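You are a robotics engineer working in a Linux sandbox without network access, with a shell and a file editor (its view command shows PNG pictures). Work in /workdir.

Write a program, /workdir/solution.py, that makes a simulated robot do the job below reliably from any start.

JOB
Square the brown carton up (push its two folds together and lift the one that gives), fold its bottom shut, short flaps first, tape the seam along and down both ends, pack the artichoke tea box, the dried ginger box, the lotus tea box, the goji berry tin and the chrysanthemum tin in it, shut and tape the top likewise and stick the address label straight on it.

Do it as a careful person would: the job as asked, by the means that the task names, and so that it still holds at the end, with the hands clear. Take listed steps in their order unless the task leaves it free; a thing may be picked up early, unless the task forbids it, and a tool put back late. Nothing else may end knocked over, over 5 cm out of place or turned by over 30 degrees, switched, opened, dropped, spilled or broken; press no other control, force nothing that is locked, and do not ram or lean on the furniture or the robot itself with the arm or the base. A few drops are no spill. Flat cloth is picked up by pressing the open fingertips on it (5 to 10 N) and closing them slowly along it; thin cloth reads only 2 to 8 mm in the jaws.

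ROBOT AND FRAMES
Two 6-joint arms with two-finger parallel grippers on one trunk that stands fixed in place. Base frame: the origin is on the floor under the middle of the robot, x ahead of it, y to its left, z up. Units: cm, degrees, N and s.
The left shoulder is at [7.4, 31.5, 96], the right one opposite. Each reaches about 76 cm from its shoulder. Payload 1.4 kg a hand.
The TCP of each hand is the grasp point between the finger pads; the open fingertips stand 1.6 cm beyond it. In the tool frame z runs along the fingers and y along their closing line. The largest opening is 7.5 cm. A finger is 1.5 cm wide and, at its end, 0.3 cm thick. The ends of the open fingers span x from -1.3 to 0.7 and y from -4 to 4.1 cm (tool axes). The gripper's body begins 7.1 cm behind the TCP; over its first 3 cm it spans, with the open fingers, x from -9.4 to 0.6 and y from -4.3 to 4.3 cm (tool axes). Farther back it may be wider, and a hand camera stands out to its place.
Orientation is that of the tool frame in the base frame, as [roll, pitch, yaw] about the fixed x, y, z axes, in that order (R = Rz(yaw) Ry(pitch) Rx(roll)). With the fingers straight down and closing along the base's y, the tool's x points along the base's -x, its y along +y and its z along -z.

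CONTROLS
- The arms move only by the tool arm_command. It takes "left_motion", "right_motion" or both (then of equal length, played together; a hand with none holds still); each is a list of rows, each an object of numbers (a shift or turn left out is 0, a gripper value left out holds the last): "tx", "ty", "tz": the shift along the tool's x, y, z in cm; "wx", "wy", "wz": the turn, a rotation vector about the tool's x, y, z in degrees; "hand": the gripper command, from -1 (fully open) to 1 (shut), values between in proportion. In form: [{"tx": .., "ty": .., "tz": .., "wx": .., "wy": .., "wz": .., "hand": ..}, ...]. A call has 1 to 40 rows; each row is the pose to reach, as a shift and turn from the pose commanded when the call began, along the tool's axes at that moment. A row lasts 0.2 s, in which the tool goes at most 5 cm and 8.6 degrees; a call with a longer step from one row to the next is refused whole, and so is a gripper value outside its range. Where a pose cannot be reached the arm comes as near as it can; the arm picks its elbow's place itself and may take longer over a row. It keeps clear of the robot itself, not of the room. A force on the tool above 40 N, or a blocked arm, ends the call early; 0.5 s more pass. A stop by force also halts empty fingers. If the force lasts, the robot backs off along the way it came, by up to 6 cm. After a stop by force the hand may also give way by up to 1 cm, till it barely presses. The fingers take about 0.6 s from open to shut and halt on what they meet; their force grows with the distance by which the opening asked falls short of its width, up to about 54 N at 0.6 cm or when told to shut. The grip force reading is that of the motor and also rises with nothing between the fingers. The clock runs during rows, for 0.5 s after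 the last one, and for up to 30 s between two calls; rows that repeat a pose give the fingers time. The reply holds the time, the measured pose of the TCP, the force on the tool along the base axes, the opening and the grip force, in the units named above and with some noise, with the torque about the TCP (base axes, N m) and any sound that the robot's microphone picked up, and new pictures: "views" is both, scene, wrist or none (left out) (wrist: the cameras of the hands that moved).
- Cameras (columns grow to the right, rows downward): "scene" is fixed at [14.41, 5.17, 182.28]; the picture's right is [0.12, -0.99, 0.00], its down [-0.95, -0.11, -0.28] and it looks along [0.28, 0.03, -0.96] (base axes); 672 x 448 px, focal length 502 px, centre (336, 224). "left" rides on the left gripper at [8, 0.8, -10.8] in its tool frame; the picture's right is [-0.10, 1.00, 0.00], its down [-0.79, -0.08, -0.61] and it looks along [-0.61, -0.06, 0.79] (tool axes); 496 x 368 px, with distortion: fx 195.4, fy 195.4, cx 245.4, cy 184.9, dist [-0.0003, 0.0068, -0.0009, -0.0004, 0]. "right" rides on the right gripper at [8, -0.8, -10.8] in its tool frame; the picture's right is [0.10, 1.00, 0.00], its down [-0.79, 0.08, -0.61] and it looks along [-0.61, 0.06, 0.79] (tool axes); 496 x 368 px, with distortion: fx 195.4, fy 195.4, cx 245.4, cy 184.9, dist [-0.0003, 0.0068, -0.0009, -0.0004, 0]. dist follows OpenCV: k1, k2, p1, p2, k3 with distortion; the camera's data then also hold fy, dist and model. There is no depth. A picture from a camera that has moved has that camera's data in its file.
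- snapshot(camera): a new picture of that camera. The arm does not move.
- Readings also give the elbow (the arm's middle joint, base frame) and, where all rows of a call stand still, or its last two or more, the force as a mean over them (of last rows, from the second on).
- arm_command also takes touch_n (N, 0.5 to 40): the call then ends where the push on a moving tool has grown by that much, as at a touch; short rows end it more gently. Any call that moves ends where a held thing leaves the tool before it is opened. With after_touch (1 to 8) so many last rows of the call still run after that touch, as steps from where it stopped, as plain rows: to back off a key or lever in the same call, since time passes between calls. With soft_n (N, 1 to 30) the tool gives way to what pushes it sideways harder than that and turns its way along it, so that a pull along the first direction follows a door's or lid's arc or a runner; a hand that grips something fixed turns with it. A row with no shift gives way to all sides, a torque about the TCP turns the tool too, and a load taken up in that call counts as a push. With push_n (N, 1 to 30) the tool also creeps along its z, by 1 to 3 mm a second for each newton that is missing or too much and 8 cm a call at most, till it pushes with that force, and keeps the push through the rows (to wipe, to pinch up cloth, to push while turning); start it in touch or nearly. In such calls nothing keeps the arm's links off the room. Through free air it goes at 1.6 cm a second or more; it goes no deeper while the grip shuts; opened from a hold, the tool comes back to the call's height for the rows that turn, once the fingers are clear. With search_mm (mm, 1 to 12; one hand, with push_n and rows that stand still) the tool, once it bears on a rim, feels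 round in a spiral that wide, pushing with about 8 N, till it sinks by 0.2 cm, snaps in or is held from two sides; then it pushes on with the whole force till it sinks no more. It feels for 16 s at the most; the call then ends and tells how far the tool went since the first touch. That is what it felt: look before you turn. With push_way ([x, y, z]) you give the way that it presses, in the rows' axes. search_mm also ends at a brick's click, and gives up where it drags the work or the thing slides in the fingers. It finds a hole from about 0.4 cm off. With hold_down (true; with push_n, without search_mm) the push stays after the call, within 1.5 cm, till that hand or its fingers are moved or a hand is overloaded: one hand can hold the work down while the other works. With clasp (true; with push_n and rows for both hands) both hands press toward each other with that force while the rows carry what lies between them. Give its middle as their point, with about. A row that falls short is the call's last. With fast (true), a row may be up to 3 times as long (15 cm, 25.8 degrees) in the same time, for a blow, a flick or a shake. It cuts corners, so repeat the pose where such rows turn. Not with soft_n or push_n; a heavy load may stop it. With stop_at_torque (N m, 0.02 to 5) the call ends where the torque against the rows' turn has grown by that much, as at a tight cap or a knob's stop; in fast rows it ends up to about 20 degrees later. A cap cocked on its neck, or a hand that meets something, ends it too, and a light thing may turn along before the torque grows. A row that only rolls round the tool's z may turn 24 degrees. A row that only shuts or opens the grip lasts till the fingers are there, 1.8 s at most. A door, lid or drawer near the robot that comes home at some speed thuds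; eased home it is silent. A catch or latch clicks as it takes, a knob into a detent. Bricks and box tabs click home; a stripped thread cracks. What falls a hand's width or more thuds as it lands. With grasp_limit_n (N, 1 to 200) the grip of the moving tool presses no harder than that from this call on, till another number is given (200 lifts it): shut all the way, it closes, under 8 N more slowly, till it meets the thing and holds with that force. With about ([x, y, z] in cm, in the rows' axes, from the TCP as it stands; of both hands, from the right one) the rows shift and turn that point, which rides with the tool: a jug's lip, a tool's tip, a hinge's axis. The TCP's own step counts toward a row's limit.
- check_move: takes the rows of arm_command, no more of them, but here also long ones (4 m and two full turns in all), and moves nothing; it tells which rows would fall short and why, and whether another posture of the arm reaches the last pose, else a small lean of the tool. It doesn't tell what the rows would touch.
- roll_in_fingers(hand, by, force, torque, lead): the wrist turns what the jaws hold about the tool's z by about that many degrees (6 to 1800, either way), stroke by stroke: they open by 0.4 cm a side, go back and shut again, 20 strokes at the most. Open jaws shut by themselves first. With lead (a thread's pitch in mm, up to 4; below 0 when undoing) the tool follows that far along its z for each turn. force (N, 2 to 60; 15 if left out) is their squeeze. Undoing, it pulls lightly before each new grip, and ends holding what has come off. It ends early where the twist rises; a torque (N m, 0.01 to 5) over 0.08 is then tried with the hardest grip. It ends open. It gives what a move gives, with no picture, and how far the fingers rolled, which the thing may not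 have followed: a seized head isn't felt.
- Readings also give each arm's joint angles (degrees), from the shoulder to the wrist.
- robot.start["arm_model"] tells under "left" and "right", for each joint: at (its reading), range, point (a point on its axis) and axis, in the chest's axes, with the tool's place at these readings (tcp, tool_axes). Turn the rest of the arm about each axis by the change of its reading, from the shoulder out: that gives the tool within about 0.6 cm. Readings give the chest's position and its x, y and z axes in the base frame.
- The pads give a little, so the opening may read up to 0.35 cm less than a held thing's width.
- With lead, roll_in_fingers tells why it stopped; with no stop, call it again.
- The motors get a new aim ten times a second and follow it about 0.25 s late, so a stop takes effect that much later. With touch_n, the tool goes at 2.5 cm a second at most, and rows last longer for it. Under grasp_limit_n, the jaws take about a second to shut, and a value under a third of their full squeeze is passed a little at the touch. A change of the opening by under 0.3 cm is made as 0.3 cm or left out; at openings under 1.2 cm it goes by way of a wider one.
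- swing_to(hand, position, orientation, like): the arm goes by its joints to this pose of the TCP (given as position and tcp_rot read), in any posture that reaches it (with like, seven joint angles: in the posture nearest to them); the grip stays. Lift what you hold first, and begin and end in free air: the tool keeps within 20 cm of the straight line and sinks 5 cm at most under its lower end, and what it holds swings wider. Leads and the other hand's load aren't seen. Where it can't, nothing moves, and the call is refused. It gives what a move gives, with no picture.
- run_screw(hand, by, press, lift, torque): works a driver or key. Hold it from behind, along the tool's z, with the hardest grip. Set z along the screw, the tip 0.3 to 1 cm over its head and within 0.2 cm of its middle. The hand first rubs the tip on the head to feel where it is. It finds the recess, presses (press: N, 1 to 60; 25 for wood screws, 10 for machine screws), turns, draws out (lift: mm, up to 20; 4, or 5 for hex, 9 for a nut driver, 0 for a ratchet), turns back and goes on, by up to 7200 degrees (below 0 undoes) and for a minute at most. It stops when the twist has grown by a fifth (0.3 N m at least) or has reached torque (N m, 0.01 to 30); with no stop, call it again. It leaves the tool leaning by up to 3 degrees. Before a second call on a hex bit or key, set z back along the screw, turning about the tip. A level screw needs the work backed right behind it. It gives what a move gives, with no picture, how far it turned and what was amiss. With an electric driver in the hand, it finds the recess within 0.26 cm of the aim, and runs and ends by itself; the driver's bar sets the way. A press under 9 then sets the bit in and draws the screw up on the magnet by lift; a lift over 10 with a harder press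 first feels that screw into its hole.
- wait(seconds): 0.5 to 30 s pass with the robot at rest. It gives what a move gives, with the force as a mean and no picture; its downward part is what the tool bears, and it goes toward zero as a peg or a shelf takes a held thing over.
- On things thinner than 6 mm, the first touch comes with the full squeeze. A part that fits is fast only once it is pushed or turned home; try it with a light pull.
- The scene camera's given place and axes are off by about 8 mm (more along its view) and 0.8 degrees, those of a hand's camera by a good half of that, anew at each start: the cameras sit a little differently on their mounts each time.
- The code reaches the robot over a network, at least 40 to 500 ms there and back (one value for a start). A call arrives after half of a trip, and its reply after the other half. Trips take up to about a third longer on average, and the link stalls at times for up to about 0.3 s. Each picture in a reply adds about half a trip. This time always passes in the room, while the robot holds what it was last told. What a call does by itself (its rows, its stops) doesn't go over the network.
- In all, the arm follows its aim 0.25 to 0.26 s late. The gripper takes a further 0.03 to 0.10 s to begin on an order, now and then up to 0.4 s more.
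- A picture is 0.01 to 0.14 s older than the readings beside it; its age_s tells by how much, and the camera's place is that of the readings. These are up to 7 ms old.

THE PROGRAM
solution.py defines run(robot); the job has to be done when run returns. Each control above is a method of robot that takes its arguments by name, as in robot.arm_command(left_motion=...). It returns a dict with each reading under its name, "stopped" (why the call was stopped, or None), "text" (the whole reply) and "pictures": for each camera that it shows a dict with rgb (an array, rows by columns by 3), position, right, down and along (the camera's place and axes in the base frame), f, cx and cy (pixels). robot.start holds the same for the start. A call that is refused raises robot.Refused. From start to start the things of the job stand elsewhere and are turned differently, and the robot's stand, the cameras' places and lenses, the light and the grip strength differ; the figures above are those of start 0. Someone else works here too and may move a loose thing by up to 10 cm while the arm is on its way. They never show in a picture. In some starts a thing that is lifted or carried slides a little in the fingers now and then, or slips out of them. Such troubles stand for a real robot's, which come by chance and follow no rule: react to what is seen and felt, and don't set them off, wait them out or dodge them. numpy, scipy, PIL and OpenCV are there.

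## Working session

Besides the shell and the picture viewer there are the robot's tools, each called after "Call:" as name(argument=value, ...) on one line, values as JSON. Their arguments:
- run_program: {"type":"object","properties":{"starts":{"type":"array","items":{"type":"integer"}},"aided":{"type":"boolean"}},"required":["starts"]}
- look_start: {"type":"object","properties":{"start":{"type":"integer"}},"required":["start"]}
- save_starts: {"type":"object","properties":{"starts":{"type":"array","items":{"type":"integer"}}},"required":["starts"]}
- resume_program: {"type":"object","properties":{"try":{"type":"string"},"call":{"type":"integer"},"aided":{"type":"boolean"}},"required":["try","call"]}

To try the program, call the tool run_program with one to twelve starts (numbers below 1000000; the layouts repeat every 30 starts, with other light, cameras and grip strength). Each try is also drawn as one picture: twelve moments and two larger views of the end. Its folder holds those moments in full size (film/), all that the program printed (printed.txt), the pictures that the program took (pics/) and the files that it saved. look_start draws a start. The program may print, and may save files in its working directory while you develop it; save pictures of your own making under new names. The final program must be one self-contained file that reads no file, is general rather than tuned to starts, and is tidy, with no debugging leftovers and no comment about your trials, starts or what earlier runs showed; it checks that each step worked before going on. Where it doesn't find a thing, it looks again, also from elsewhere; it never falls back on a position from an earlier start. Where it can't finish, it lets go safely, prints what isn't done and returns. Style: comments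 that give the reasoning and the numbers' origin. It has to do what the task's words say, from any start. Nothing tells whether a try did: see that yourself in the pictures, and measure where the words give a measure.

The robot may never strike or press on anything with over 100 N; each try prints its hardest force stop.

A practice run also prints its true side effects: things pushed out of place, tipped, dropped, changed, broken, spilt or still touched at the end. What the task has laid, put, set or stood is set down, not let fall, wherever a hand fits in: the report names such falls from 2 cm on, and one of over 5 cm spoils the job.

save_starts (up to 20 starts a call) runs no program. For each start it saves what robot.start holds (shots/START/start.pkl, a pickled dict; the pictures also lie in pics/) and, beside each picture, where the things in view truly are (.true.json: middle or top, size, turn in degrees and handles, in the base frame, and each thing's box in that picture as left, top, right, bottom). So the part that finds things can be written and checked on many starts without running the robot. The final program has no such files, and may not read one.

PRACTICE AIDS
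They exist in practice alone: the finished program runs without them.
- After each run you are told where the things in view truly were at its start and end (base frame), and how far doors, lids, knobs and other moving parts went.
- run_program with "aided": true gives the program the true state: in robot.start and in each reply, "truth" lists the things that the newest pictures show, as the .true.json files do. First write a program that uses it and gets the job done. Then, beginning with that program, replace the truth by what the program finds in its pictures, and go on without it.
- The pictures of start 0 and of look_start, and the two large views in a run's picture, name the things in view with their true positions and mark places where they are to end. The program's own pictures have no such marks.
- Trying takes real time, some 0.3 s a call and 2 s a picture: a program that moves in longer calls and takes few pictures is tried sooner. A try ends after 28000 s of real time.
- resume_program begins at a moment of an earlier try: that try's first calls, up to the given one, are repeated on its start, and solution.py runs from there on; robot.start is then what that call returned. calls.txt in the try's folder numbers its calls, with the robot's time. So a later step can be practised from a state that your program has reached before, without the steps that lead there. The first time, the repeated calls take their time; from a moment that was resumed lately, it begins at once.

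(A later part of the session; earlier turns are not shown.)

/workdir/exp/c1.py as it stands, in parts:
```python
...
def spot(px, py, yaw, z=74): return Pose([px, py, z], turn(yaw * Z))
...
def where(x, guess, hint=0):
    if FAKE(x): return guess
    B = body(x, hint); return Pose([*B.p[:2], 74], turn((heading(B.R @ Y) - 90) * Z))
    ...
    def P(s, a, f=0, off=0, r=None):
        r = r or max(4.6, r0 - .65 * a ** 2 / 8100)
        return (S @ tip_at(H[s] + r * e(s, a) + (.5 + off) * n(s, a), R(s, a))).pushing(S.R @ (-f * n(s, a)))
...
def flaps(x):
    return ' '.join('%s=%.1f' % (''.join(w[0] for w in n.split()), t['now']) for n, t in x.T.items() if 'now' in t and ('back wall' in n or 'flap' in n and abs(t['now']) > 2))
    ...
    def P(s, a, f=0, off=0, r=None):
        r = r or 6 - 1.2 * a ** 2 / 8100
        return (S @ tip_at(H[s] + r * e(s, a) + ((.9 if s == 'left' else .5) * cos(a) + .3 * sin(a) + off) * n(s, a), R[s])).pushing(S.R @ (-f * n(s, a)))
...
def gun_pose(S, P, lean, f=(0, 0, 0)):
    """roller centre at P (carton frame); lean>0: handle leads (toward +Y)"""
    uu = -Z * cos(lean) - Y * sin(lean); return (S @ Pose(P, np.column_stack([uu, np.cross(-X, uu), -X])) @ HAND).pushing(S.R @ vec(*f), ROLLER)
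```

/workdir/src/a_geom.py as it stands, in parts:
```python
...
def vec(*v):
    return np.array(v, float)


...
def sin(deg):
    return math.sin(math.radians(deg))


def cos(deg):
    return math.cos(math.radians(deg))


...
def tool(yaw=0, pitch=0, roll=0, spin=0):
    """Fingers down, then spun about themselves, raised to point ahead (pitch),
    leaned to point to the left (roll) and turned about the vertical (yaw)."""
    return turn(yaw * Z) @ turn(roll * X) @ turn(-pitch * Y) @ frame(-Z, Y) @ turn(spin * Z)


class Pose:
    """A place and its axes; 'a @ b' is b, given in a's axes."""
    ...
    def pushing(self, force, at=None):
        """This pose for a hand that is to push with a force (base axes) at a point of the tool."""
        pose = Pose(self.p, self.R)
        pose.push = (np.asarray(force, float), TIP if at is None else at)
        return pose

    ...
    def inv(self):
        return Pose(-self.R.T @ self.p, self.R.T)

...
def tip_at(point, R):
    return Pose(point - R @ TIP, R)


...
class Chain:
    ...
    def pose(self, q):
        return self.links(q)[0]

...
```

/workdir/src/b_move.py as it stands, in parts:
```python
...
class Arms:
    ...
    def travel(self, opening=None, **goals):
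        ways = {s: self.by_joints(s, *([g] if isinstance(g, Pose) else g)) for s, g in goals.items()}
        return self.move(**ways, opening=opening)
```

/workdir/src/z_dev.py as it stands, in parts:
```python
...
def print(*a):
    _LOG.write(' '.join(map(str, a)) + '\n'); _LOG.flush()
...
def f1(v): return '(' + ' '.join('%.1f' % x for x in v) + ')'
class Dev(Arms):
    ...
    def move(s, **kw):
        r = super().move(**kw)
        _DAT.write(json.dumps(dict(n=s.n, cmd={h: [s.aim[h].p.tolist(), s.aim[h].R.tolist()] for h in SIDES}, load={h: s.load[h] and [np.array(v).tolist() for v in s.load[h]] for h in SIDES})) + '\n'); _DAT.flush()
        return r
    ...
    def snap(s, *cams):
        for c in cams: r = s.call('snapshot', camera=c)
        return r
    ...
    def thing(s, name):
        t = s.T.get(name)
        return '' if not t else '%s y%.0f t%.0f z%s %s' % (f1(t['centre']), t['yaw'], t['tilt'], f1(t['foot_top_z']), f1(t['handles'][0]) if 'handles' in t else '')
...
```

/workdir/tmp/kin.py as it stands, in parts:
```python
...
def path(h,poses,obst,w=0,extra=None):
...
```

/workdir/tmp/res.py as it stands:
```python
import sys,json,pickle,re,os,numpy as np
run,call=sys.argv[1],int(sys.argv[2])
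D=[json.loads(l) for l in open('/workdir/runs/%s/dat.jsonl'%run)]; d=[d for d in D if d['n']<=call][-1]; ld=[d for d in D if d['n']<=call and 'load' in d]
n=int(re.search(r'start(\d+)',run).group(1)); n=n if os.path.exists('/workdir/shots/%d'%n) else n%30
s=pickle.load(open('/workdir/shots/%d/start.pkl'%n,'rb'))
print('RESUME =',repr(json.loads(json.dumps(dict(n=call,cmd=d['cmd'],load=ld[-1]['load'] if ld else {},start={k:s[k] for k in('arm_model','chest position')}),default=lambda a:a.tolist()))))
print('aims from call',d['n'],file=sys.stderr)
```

Call:
resume_program(try="020_start179", call=82, aided=true)

```text
start 179: the program ran to its end; ended at 174 s after 28 calls; force stops 0; side effects: hp box back bottom is still touched; hp gun is still touched; picture: runs/021_start179/film.png
truly, at the start (base frame, cm): brown carton middle [46.8, 1.0, 74.2], turned -90.0 degrees; artichoke tea box middle [65.0, 31.5, 76.8], turned -90.0 degrees; brown carton inside top [42.3, 1.0, 81.8], turned -90.0 degrees; dried ginger box middle [57.6, 31.5, 76.8], turned -90.0 degrees; lotus tea box middle [50.2, 31.5, 76.8], turned -90.0 degrees; goji berry tin middle [62.8, 20.7, 76.8], turned -90.0 degrees; chrysanthemum tin middle [52.8, 20.7, 76.8], turned -90.0 degrees; address label middle [57.7, -31.5, 81.5], turned -90.0 degrees; brown carton right bottom flap middle [38.3, -17.5, 74.4], turned to -0.0 degrees (shut 90.0, open 0.0); red tape gun middle [39.3, 29.0, 76.9], turned -90.0 degrees; brown carton back bottom flap middle [37.9, -14.0, 75.1], turned to 0.0 degrees (shut 90.0, open 0.0); label feeder middle [60.3, -31.5, 77.7], turned -90.0 degrees; brown carton back wall middle [46.8, -14.0, 75.1], turned to 178.0 degrees (shut 90.0, open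 0.0)
truly, at the end (base frame, cm): brown carton middle [34.2, 4.3, 86.6], turned -138.0 degrees; artichoke tea box middle [65.0, 31.5, 76.8], turned -90.0 degrees; dried ginger box middle [57.6, 31.5, 76.8], turned -90.0 degrees; lotus tea box middle [50.2, 31.5, 76.8], turned -90.0 degrees; goji berry tin middle [62.8, 20.7, 76.8], turned -90.0 degrees; chrysanthemum tin middle [52.8, 20.7, 76.8], turned -90.0 degrees; address label middle [57.7, -31.5, 81.5], turned -90.0 degrees; brown carton right bottom flap middle [33.8, -6.2, 91.2], turned to 91.8 degrees (shut 90.0, open 0.0); brown carton right wall middle [31.1, -8.8, 86.6], turned to 91.2 degrees (shut 90.0, open 0.0); red tape gun middle [39.9, 4.1, 111.9], turned -120.0 degrees; brown carton back bottom flap middle [42.1, -4.1, 91.7], turned to 90.5 degrees (shut 90.0, open 0.0); brown carton front bottom flap middle [36.3, 1.9, 93.9], turned to 55.2 degrees (shut 90.0, open 0.0); brown carton right top flap middle [31.0, -8.8, 78.2], turned to 0.1 degrees (shut 90.0, open 0.0); brown carton back wall middle [44.6, -7.0, 86.6], turned to 88.8 degrees (shut 90.0, open 0.0); brown carton left bottom flap middle [45.0, 3.5, 91.1], turned to 93.2 degrees (shut 90.0, open 0.0); brown carton front top flap middle [34.2, 4.3, 77.8], turned to 0.3 degrees (shut 90.0, open 0.0)
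truly, parts that move: brown carton right bottom flap turns from 90 (shut) to 0 (open) degrees: -0 at the start, -0 to 155.6 on the way, 91.8 at the end; brown carton back bottom flap turns from 90 (shut) to 0 (open) degrees: 0 at the start, -18.2 to 90.5 on the way, 90.5 at the end; brown carton back wall turns from 90 (shut) to 0 (open) degrees: 178 at the start, 45 to 178 on the way, 88.8 at the end; brown carton back top flap turns from 90 (shut) to 0 (open) degrees: 0 at the start, -4.2 to 2.6 on the way, -1.2 at the end; brown carton front top flap turns from 90 (shut) to 0 (open) degrees: 0 at the start, -0.7 to 5.3 on the way, 0.3 at the end; brown carton left top flap turns from 90 (shut) to 0 (open) degrees: 0 at the start, 0 to 1.7 on the way, 1.3 at the end; brown carton left wall turns from 90 (shut) to 0 (open) degrees: 2 at the start, 2 to 135 on the way, 92 at the end; brown carton left bottom flap turns from 90 (shut) to 0 (open) degrees: 0 at the start, 0 to 156.5 on the way, 93.2 at the end
```

```bash
cd /workdir; cut -c1-220 runs/021_start179/log.txt; ls runs/021_start179/pics | grep png | tr '\n' ' '
```

```text
   body (37.1 -1.2 86.6) yaw -35 C (30.8 3.2 86.6) y-125 t90 rw=92 rbf=92 lw=92 lbf=93 fbf=47 bbf=31 bw=88 
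85 in |r (33.2 -8.5 96.7) e0.7 F[0 -1 2] rbf=91.8 lbf=92.9 fbf=47.7 bbf=31.0 bw=88.8
86 hold |r (33.1 -8.6 95.7) e0.8 F[0 0 5] w5.53 rbf=91.8 lbf=92.9 fbf=59.7 bbf=42.7 bw=88.7
87 hold |r (32.6 -8.5 93.7) e0.5 F[0 -2 8] w4.03 rbf=91.8 lbf=92.8 fbf=47.4 bbf=62.8 bw=87.6
88 hold |r (31.6 -8.9 91.4) e1.5 F[0 0 8] w3.01 rbf=91.8 lbf=92.8 fbf=47.3 bbf=90.4 bw=88.0
89 hold |r (31.9 -8.7 91.1) e0.9 F[-1 0 11] w3.01 rbf=91.8 lbf=92.8 fbf=47.2 bbf=90.4 bw=88.0
   body (35.9 -1.3 87.0) yaw -37 C (29.8 3.3 86.7) y-127 t88 rbf=92 lw=92 lbf=93 fbf=47 bbf=90 bw=88 ftf=2 
97 lift |l (37.4 33.4 88.2) e0.3 F[0 -2 -3] w2.20 (39.7 29.2 90.6) y-87 t1 z(87.4 93.8) (37.5 38.5 90.8)
100 over |l (39.6 -1.1 116.1) e2.4 F[4 0 0] w2.17 (1.5 2.4 5.9) rbf=91.8 lbf=92.8 fbf=62.0 bbf=90.4 bw=87.6 (34.0 4.0 86.6) y-138 t90 z(81.6 91.7) 
103 press |l (39.6 -1.1 114.9) e3.1 F[-1 1 5] w2.17 (2.1 2.3 4.7) rbf=91.8 lbf=93.1 fbf=69.3 bbf=90.5 bw=88.6 (34.2 4.2 86.6) y-138 t90 z(81.6 91.7) 
105 draw |l (43.8 3.9 114.6) e2.8 F[-1 -2 3] w2.20 (2.5 8.8 4.4) rbf=91.8 lbf=93.2 fbf=71.1 bbf=90.5 bw=88.7 (34.0 4.4 86.6) y-138 t90 z(81.6 91.7) 

109 up |l (43.5 4.6 116.6) e0.9 F[-4 2 -7] w2.17 (0.5 9.4 6.4) rbf=91.8 lbf=93.2 fbf=55.2 bbf=90.5 bw=88.8 (34.2 4.3 86.6) y-138 t90 z(81.6 91.7) 
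103_scene.png 104_scene.png 112_scene.png 114_scene.png 115_left.png 123_scene.png 126_scene.png 128_scene.png 129_scene.png 130_right.png 132_scene.png 133_right.png 
```

```bash
cd /workdir; ls runs | tail -2; python3 - <<'E'
import cv2,numpy as np
d='runs/021_start179/pics/'
a=[cv2.resize(cv2.imread(d+f)[120:400,190:470],None,fx=1.3,fy=1.3) for f in('112_scene.png','129_scene.png')]
b=cv2.imread(d+'130_right.png')[::-1,::-1][:364]
cv2.imwrite('tmp/a.png',np.hstack(a+[b]))
E
```

```text
020_start329
021_start179
```

View /workdir/tmp/a.png

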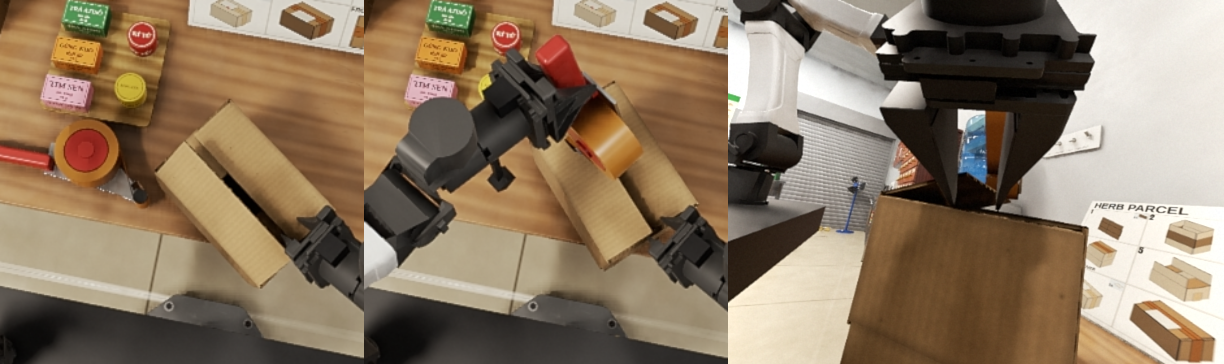

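```bash
cd /workdir; tail -2 runs/021_start179/calls.txt; cat > exp/e13.py <<'E'
def news(x):
    x.snap('scene'); return ' '.join('%s:%s' % (n, {k: v for k, v in t.items() if k not in ('name', 'box')}) for n, t in x.new.items() if 'tape' in n and 'gun' not in n)
def main(robot):
    x = Dev(robot); x.move(left=x.goal['left'] + 4 * Z, right=x.pose('right') + 8 * Z, speed=8, opening=dict(right=7.5))
    K = where(x, spot(39.4, -1.4, -48), 90); S = K + 17.6 * Z
    R = tool(90, 55); P = lambda z, f=0, c=0: (S @ tip_at(vec(c, -8.5, z), R)).pushing(-f * Z)
    x.move(right=P(8)); x.move(right=P(4.2), speed=6); x.show('in', ['right'], flaps(x))
    for z, w, f in ((3, 7, 7), (1.6, 6, 12), (.3, 5, 14), (.3, 3.5, 13)):
        x.move(right=P(z, f), opening=dict(right=w), speed=5, rest=2); x.show('hold', ['right'], flaps(x))
    K = where(x, K, 90); S = K + 17.6 * Z
    G = lambda y, z, lean, f=(0, 0, 0): gun_pose(S, vec(0, y, z + 1.6), lean, f)
    x.move(left=G(2, 2, 10), speed=10)
    def show(t): x.snap('scene'); x.show(t, ['left'], f1(S.inv() @ (x.pose('left') @ ROLLER)) + ' ' + flaps(x) + ' ' + x.thing('brown carton'))
    show('over'); x.move(left=G(2, -.3, 10), speed=4); x.move(left=G(2, 0, 10, (0, 0, -8)), speed=4, rest=2); show('press')
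    x.move(left=G(9, 0, 10, (0, 1, -8)), speed=4); show('draw'); print(news(x)); x.snap('right')
    x.move(left=G(9, 4, 10), speed=4); show('up'); x.snap('right')
E
python3 tmp/res.py 021_start179 110 > tmp/r.py; ./mk.sh src/a_geom.py src/b_move.py src/z_dev.py tmp/r.py exp/c1.py exp/e13.py; python3 tmp/fake.py 179
```

```text
109 173.3 s snapshot
110 173.6 s snapshot
== 179 t=21 calls 19
>> 111  CLEAR right plate=0.0 <113 in |r (33.>
aims from call 109
```

Call:
resume_program(try="021_start179", call=110, aided=true)

```text
start 179: the program ran to its end; ended at 202 s after 21 calls; force stops 0; side effects: hp box back bottom is still touched; hp box front bottom is still touched; hp gun is still touched; picture: runs/022_start179/film.png
truly, at the start (base frame, cm): brown carton middle [46.8, 1.0, 74.2], turned -90.0 degrees; artichoke tea box middle [65.0, 31.5, 76.8], turned -90.0 degrees; brown carton inside top [42.3, 1.0, 81.8], turned -90.0 degrees; dried ginger box middle [57.6, 31.5, 76.8], turned -90.0 degrees; lotus tea box middle [50.2, 31.5, 76.8], turned -90.0 degrees; goji berry tin middle [62.8, 20.7, 76.8], turned -90.0 degrees; chrysanthemum tin middle [52.8, 20.7, 76.8], turned -90.0 degrees; address label middle [57.7, -31.5, 81.5], turned -90.0 degrees; brown carton right bottom flap middle [38.3, -17.5, 74.4], turned to -0.0 degrees (shut 90.0, open 0.0); red tape gun middle [39.3, 29.0, 76.9], turned -90.0 degrees; brown carton back bottom flap middle [37.9, -14.0, 75.1], turned to 0.0 degrees (shut 90.0, open 0.0); label feeder middle [60.3, -31.5, 77.7], turned -90.0 degrees; brown carton back wall middle [46.8, -14.0, 75.1], turned to 178.0 degrees (shut 90.0, open 0.0)
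truly, at the end (base frame, cm): brown carton middle [33.7, 4.2, 87.0], turned -138.0 degrees; artichoke tea box middle [65.0, 31.5, 76.8], turned -90.0 degrees; brown carton inside top [38.6, -1.7, 91.5], turned -138.0 degrees; dried ginger box middle [57.6, 31.5, 76.8], turned -90.0 degrees; lotus tea box middle [50.2, 31.5, 76.8], turned -90.0 degrees; goji berry tin middle [62.8, 20.7, 76.8], turned -90.0 degrees; chrysanthemum tin middle [52.8, 20.7, 76.8], turned -90.0 degrees; address label middle [57.7, -31.5, 81.5], turned -90.0 degrees; brown carton right bottom flap middle [33.1, -6.4, 91.2], turned to 92.7 degrees (shut 90.0, open 0.0); brown carton right wall middle [30.6, -8.9, 86.5], turned to 91.1 degrees (shut 90.0, open 0.0); red tape gun middle [44.0, 3.1, 111.6], turned -133.0 degrees; brown carton front bottom flap middle [36.0, 1.2, 92.1], turned to 90.5 degrees (shut 90.0, open 0.0); brown carton back bottom flap middle [41.3, -4.4, 92.2], turned to 90.1 degrees (shut 90.0, open 0.0); brown carton back wall middle [44.1, -7.1, 87.2], turned to 88.9 degrees (shut 90.0, open 0.0); brown carton left bottom flap middle [44.3, 3.2, 92.0], turned to 92.8 degrees (shut 90.0, open 0.0); brown carton front top flap middle [34.2, 4.4, 78.1], turned to 0.6 degrees (shut 90.0, open 0.0)
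truly, parts that move: brown carton right bottom flap turns from 90 (shut) to 0 (open) degrees: -0 at the start, -0 to 92.7 on the way, 92.7 at the end; brown carton back bottom flap turns from 90 (shut) to 0 (open) degrees: 0 at the start, 0 to 90.5 on the way, 90.1 at the end; brown carton back wall turns from 90 (shut) to 0 (open) degrees: 178 at the start, 87.6 to 178 on the way, 88.9 at the end; brown carton right wall turns from 90 (shut) to 0 (open) degrees: 91.5 at the start, 91.1 to 92.4 on the way, 91.1 at the end; brown carton right top flap turns from 90 (shut) to 0 (open) degrees: 0 at the start, 0 to 0.1 on the way, 0.1 at the end; brown carton left wall turns from 90 (shut) to 0 (open) degrees: 91.5 at the start, 91.5 to 91.5 on the way, 91.5 at the end; brown carton left bottom flap turns from 90 (shut) to 0 (open) degrees: 92.9 at the start, 92.8 to 93.2 on the way, 92.8 at the end; brown carton front bottom flap turns from 90 (shut) to 0 (open) degrees: 47.4 at the start, 46.2 to 90.5 on the way, 90.5 at the end
```

```bash
cd /workdir; cut -c1-220 runs/022_start179/log.txt; ls runs/022_start179/pics | grep png | tr '\n' ' '
```

```text
   body (39.3 -1.4 86.6) yaw -50 C (34.4 4.5 86.6) y-140 t90 rbf=92 rw=92 bbf=53 fbf=47 bw=88 lbf=93 
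114 in |r (32.9 -6.8 96.0) e0.2 F[-2 0 2] rbf=91.8 bbf=53.4 fbf=47.4 bw=87.6 lbf=93.0
115 hold |r (32.0 -7.3 93.4) e1.5 F[0 0 6] w7.00 rbf=91.8 bbf=70.4 fbf=66.7 bw=88.8 lbf=92.9
116 hold |r (31.4 -7.8 91.5) e2.2 F[-2 -1 12] w6.02 rbf=91.8 bbf=89.7 fbf=90.4 bw=88.9 lbf=92.8
117 hold |r (32.1 -7.1 91.1) e1.0 F[-1 0 13] w5.00 rbf=91.8 bbf=89.9 fbf=90.4 bw=88.9 lbf=92.8
118 hold |r (32.2 -7.1 91.3) e0.8 F[0 1 12] w3.50 rbf=91.8 bbf=90.0 fbf=90.4 bw=88.9 lbf=92.8
   body (38.9 -1.5 87.0) yaw -48 C (33.8 4.2 86.9) y-138 t89 rbf=92 rw=91 bbf=90 fbf=90 bw=89 lbf=93 
121 over |l (42.3 -1.8 114.7) e1.0 F[0 1 -2] w2.17 (0.4 2.4 4.6) rbf=91.8 bbf=90.0 fbf=90.4 bw=88.9 lbf=92.8 (33.8 4.2 86.9) y-138 t89 z(81.3 92.6) 
   >> 123  heard: rip
124 press |l (42.2 -1.9 112.5) e0.7 F[-1 1 2] w2.17 (0.4 2.4 2.3) rbf=91.8 bbf=90.1 fbf=90.4 bw=88.9 lbf=92.8 (34.4 4.5 86.6) y-138 t90 z(81.6 91.7) 
   >> 125  heard: rip, rip
126 draw |l (47.6 2.8 112.3) e0.6 F[-3 0 2] w2.17 (0.4 9.4 2.2) rbf=92.7 bbf=90.2 fbf=90.5 bw=88.9 lbf=92.8 (34.4 4.5 86.6) y-138 t90 z(81.6 91.7) 

130 up |l (47.6 2.8 116.3) e0.6 F[-3 1 -6] w2.17 (0.4 9.7 6.2) rbf=92.7 bbf=90.1 fbf=90.5 bw=88.9 lbf=92.8 (33.7 4.2 87.0) y-138 t89 z(81.3 92.6) 
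138_right.png 140_scene.png 148_scene.png 150_scene.png 153_scene.png 155_scene.png 156_scene.png 157_right.png 159_scene.png 160_right.png 
```

```bash
cd /workdir; python3 - <<'E'
import cv2,numpy as np
d='runs/022_start179/pics/'
a=[cv2.resize(cv2.imread(d+f)[170:360,250:440],None,fx=1.92,fy=1.92) for f in('153_scene.png','155_scene.png','159_scene.png')]
b=cv2.imread(d+'160_right.png')[::-1,::-1][:365,80:380]
cv2.imwrite('tmp/a.png',np.hstack(a+[b]))
E
```

```text
(no output)
```

View /workdir/tmp/a.png

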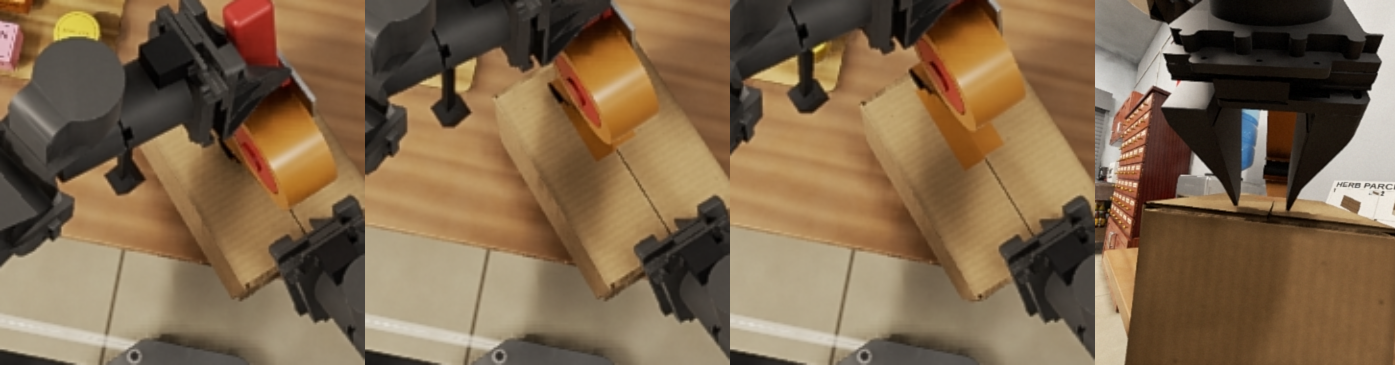

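```bash
cd /workdir
grep -n "" runs/022_start179/calls.txt | sed -n 116,124p; cat > exp/e14.py <<'E'
def main(robot):
    x = Dev(robot); S = spot(39.4, -1.3, -48) + 17.6 * Z
    G = lambda y, z, lean, f=(0, 0, 0): gun_pose(S, vec(0, y, z + 1.6), lean, f)
    def show(t, *c): x.snap('scene', *c); x.show(t, ['left'], f1(S.inv() @ (x.pose('left') @ ROLLER)) + ' ' + flaps(x) + ' ' + x.thing('brown carton')[:26])
    x.move(left=G(2, 2, 10), speed=10); x.move(left=G(2, .3, 10), speed=4); x.move(left=G(2, .5, 10, (0, 0, -5)), speed=4, rest=2)
    x.move(left=G(9.5, .5, 35, (0, 1, -5)), speed=4, spin=20); show('draw')
    arc = lambda t, lean, f: G(11.35 + 1.25 * sin(t), .5 - 1.25 + 1.25 * cos(t), lean, (0, -f * sin(t), -f * cos(t)))
    x.move(left=[arc(0, 45, 5), arc(45, 55, 4), arc(90, 60, 3)], speed=3, spin=15); show('edge')
    x.move(left=G(12.6, -6, 65, (0, -3, -1)), speed=3); show('down')
    x.move(left=G(16, -6, 65), speed=3); show('off'); x.move(left=[G(17, 5, 45), G(15, 10, 10)], speed=8); show('away')
    x.move(right=x.pose('right') + 2 * Z, speed=4); x.move(right=x.goal['right'] + 6 * Z); show('let go')
    x.travel(right=Pose([30, -38, 100], tool(35, 50))); K = where(x, S + -17.6 * Z, 90); S = K + 17.6 * Z
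    x.move(left=[G(-15, 8, -10), G(-14.5, -6, -20)], speed=12); x.move(left=G(-12.6, -6, -20, (0, 1, 0)), speed=2, rest=2); show('wall', 'right')
    x.move(left=G(-12.6, -1, -20, (0, 1, 0)), speed=3); show('up', 'right')
    x.move(left=[G(-12.2, 0, -10, (0, 1, -2)), G(-11, .5, 0, (0, 1, -4))], speed=3); show('top')
    x.move(left=G(4, .5, 10, (0, 1, -5)), speed=4); show('seam'); x.move(left=G(4, 6, 10), speed=6); x.move(left=G(14, 12, 10)); show('end', 'right')
E
python3 tmp/res.py 022_start179 120 > tmp/r.py; ./mk.sh src/a_geom.py src/b_move.py src/z_dev.py tmp/r.py exp/c1.py exp/e14.py; python3 tmp/fake.py 179
```

```text
116:116 183.9 s arm_command
117:117 185.6 s arm_command
118:118 186.9 s arm_command
119:119 187.1 s snapshot
120:120 188.9 s arm_command
121:121 189.1 s snapshot
122:122 190.6 s arm_command
123:123 193.7 s arm_command
124:124 193.8 s snapshot
== 179 t=52 calls 32
>> 121  CLEAR right plate=0.0 <125 draw |l (5>
aims from call 120
```

Call:
resume_program(try="022_start179", call=120, aided=true)

```text
start 179: the program ran to its end; ended at 248 s after 33 calls; force stops 0; side effects: hp gun is still touched; picture: runs/023_start179/film.png
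truly, at the start (base frame, cm): brown carton middle [46.8, 1.0, 74.2], turned -90.0 degrees; artichoke tea box middle [65.0, 31.5, 76.8], turned -90.0 degrees; brown carton inside top [42.3, 1.0, 81.8], turned -90.0 degrees; dried ginger box middle [57.6, 31.5, 76.8], turned -90.0 degrees; lotus tea box middle [50.2, 31.5, 76.8], turned -90.0 degrees; goji berry tin middle [62.8, 20.7, 76.8], turned -90.0 degrees; chrysanthemum tin middle [52.8, 20.7, 76.8], turned -90.0 degrees; address label middle [57.7, -31.5, 81.5], turned -90.0 degrees; brown carton right bottom flap middle [38.3, -17.5, 74.4], turned to -0.0 degrees (shut 90.0, open 0.0); red tape gun middle [39.3, 29.0, 76.9], turned -90.0 degrees; brown carton back bottom flap middle [37.9, -14.0, 75.1], turned to 0.0 degrees (shut 90.0, open 0.0); label feeder middle [60.3, -31.5, 77.7], turned -90.0 degrees; brown carton back wall middle [46.8, -14.0, 75.1], turned to 178.0 degrees (shut 90.0, open 0.0)
truly, at the end (base frame, cm): brown carton middle [50.5, 12.0, 86.6], turned -156.0 degrees; artichoke tea box middle [65.0, 31.5, 76.8], turned -90.0 degrees; dried ginger box middle [57.6, 31.5, 76.8], turned -90.0 degrees; lotus tea box middle [50.2, 31.5, 76.8], turned -90.0 degrees; goji berry tin middle [62.8, 20.7, 76.8], turned -90.0 degrees; chrysanthemum tin middle [52.8, 20.7, 76.8], turned -90.0 degrees; address label middle [57.7, -31.5, 81.5], turned -90.0 degrees; red tape gun middle [48.0, 6.3, 120.1], turned -130.0 degrees; brown carton front bottom flap middle [52.1, 8.5, 91.7], turned to 90.4 degrees (shut 90.0, open 0.0); brown carton back bottom flap middle [55.5, 1.6, 91.7], turned to 90.2 degrees (shut 90.0, open 0.0); brown carton right bottom flap middle [47.1, 2.1, 91.2], turned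 to 91.6 degrees (shut 90.0, open 0.0); label feeder middle [60.3, -31.5, 77.7], turned -90.0 degrees; brown carton right wall middle [43.6, 0.4, 86.6], turned to 91.1 degrees (shut 90.0, open 0.0); brown carton back wall middle [57.1, -1.9, 86.6], turned to 88.9 degrees (shut 90.0, open 0.0)
truly, parts that move: brown carton right bottom flap turns from 90 (shut) to 0 (open) degrees: -0 at the start, -0 to 91.8 on the way, 91.6 at the end; brown carton back bottom flap turns from 90 (shut) to 0 (open) degrees: 0 at the start, 0 to 90.5 on the way, 90.2 at the end; brown carton back wall turns from 90 (shut) to 0 (open) degrees: 178 at the start, 87.6 to 178 on the way, 88.9 at the end; brown carton right wall turns from 90 (shut) to 0 (open) degrees: 91.2 at the start, 91.1 to 92.4 on the way, 91.1 at the end; brown carton front bottom flap turns from 90 (shut) to 0 (open) degrees: 55.2 at the start, 47.4 to 90.4 on the way, 90.4 at the end; brown carton right top flap turns from 90 (shut) to 0 (open) degrees: 0.1 at the start, 0.1 to 0.1 on the way, 0.1 at the end; brown carton left bottom flap turns from 90 (shut) to 0 (open) degrees: 93.2 at the start, 92.6 to 93.2 on the way, 92.6 at the end; brown carton front top flap turns from 90 (shut) to 0 (open) degrees: 0.3 at the start, 0.3 to 1.1 on the way, 0.6 at the end
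```

```bash
cd /workdir; sed -e 's/[rl]bf=[0-9.]* //g' runs/023_start179/log.txt | cut -c1-200; cat > tmp/crop.py <<'E'
import cv2,numpy as np,sys,glob,os
# crop.py run cols scale x0 y0 w h [filter]
run,cols,sc=sys.argv[1],int(sys.argv[2]),float(sys.argv[3]); x0,y0,w,h=map(int,sys.argv[4:8]); flt=sys.argv[8] if len(sys.argv)>8 else 'scene'
fs=sorted(glob.glob('/workdir/runs/%s/pics/*%s*.png'%(run,flt))); sl=sys.argv[9] if len(sys.argv)>9 else ':'; fs=eval('fs[%s]'%sl) if ':' in sl else [fs[i] for i in eval('[%s]'%sl)]
ims=[]
for f in fs:
    im=cv2.imread(f); im=im if 'scene' in f else im[::-1,::-1]
    im=cv2.resize(im[y0:y0+h,x0:x0+w],None,fx=sc,fy=sc,interpolation=cv2.INTER_CUBIC if sc>1 else cv2.INTER_AREA); cv2.putText(im,os.path.basename(f)[:5],(2,11),0,.4,(0,255,255)); ims.append(im)
ims+=[ims[0]*0]*(-len(ims)%cols)
cv2.imwrite('/workdir/tmp/a.png',np.vstack([np.hstack(ims[i:i+cols]) for i in range(0,len(ims),cols)]))
E
python3 tmp/crop.py 023_start179 6 1.1 240 160 210 220
```

```text
   >> 123  heard: rip
   >> 124  heard: rip, rip, rip
125 draw |l (54.6 8.9 110.4) e0.6 F[-3 0 -2] w2.17 (0.4 11.0 1.7) fbf=90.4 bbf=90.0 bw=88.9 (34.4 4.5 86.6) y-138 t90 
127 edge |l (59.7 13.4 104.8) e1.9 F[-4 1 -1] w2.17 (-0.8 10.3 2.0) fbf=90.4 bbf=90.0 bw=88.9 (33.8 4.2 86.9) y-138 t89 
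   >> 128  heard: rip
129 down |l (60.4 14.0 100.7) e3.5 F[-3 0 5] w2.20 (-1.0 9.6 0.6) fbf=90.4 bbf=90.1 bw=88.9 (34.4 4.5 86.6) y-138 t90 
   >> 130  heard: rip
131 off |l (64.3 17.5 98.8) e1.1 F[0 0 -5] w2.17 (0.3 16.3 -3.9) fbf=90.4 bbf=90.3 bw=88.9 (33.7 4.1 87.0) y-139 t89 
   >> 132  heard: snap
133 away |l (52.5 7.0 122.1) e0.4 F[-6 1 -9] w2.17 (0.4 15.5 12.0) fbf=90.4 bbf=90.3 bw=88.9 (33.7 4.1 87.0) y-139 t89 
136 let go |l (52.5 7.0 122.2) e0.5 F[0 1 -4] w2.17 (0.4 15.5 12.0) fbf=90.4 bbf=90.3 bw=88.9 (34.4 4.5 86.6) y-139 t90 
   body (39.4 -1.3 86.6) yaw -49 C (34.4 4.5 86.6) y-139 t90 rw=91 fbf=90 bbf=90 bw=89 
142 wall |l (25.0 -17.4 103.5) e0.3 F[0 -1 -5] w2.17 (-0.0 -12.2 -4.1) fbf=90.4 bbf=90.3 bw=88.9 (34.6 4.7 86.6) y-139 t90 
145 up |l (25.1 -17.2 108.2) e0.5 F[-1 1 -5] w2.17 (-0.1 -11.9 0.7) fbf=90.4 bbf=90.3 bw=88.9 (34.8 4.9 86.6) y-139 t90 
147 top |l (30.6 -11.8 108.9) e3.0 F[2 -7 -3] w2.17 (-2.0 -9.8 -0.5) fbf=90.4 bbf=90.3 bw=88.9 (36.3 6.4 86.6) y-141 t90 
149 seam |l (44.0 0.4 108.3) e3.9 F[0 -3 -2] w2.17 (-3.0 4.4 -1.4) fbf=90.4 bbf=90.2 bw=88.9 (50.4 12.0 86.6) y-156 t90
153 end |l (51.8 6.3 124.7) e1.0 F[-6 1 -10] w2.17 (0.4 14.7 14.5) fbf=90.4 bbf=90.2 bw=88.9 (50.5 12.0 86.6) y-156 t90
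```

View /workdir/tmp/a.png

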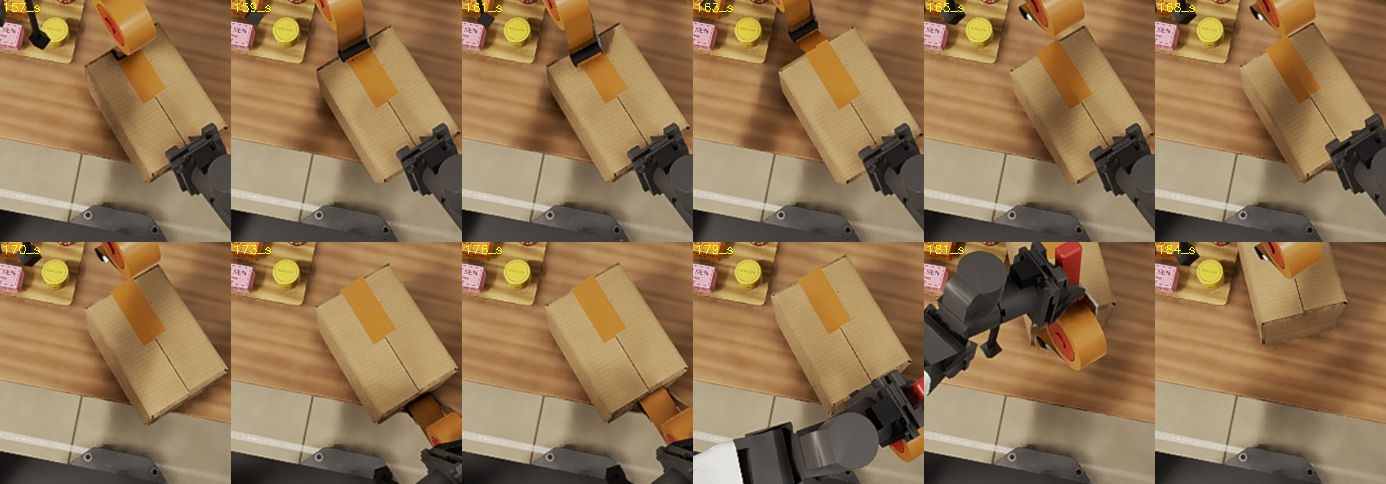

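```bash
cd /workdir; ls; ls src exp tmp; wc -l src/* exp/c1.py
```

```text
__pycache__
exp
lg.sh
mk.sh
pics
runs
shots
solution.py
src
start0
tmp
exp:
c1.py
e1.py
e10.py
e11.py
e12.py
e13.py
e14.py
e2.py
e3.py
e4.py
e5.py
e6.py
e7.py
e8.py
e9.py

src:
a_geom.py
b_move.py
x_base.py
x_move.py
z_dev.py

tmp:
a.png
b.png
camerr.py
crop.py
dat.jsonl
fake.py
fitload.py
fk
kin.py
log.txt
m0.png
m1.png
m2.png
m3.png
m4.png
mo.py
mont.py
o1
o2
ov.py
pnp.py
r.py
reach.py
rect.py
res.py
s1.py
s2.py
s3.py
s4.py
s5.py
stats.py
sync.py
t1.py
z0.png
z1.png
  160 src/a_geom.py
  105 src/b_move.py
   51 src/x_base.py
   81 src/x_move.py
   59 src/z_dev.py
  145 exp/c1.py
  601 total
```

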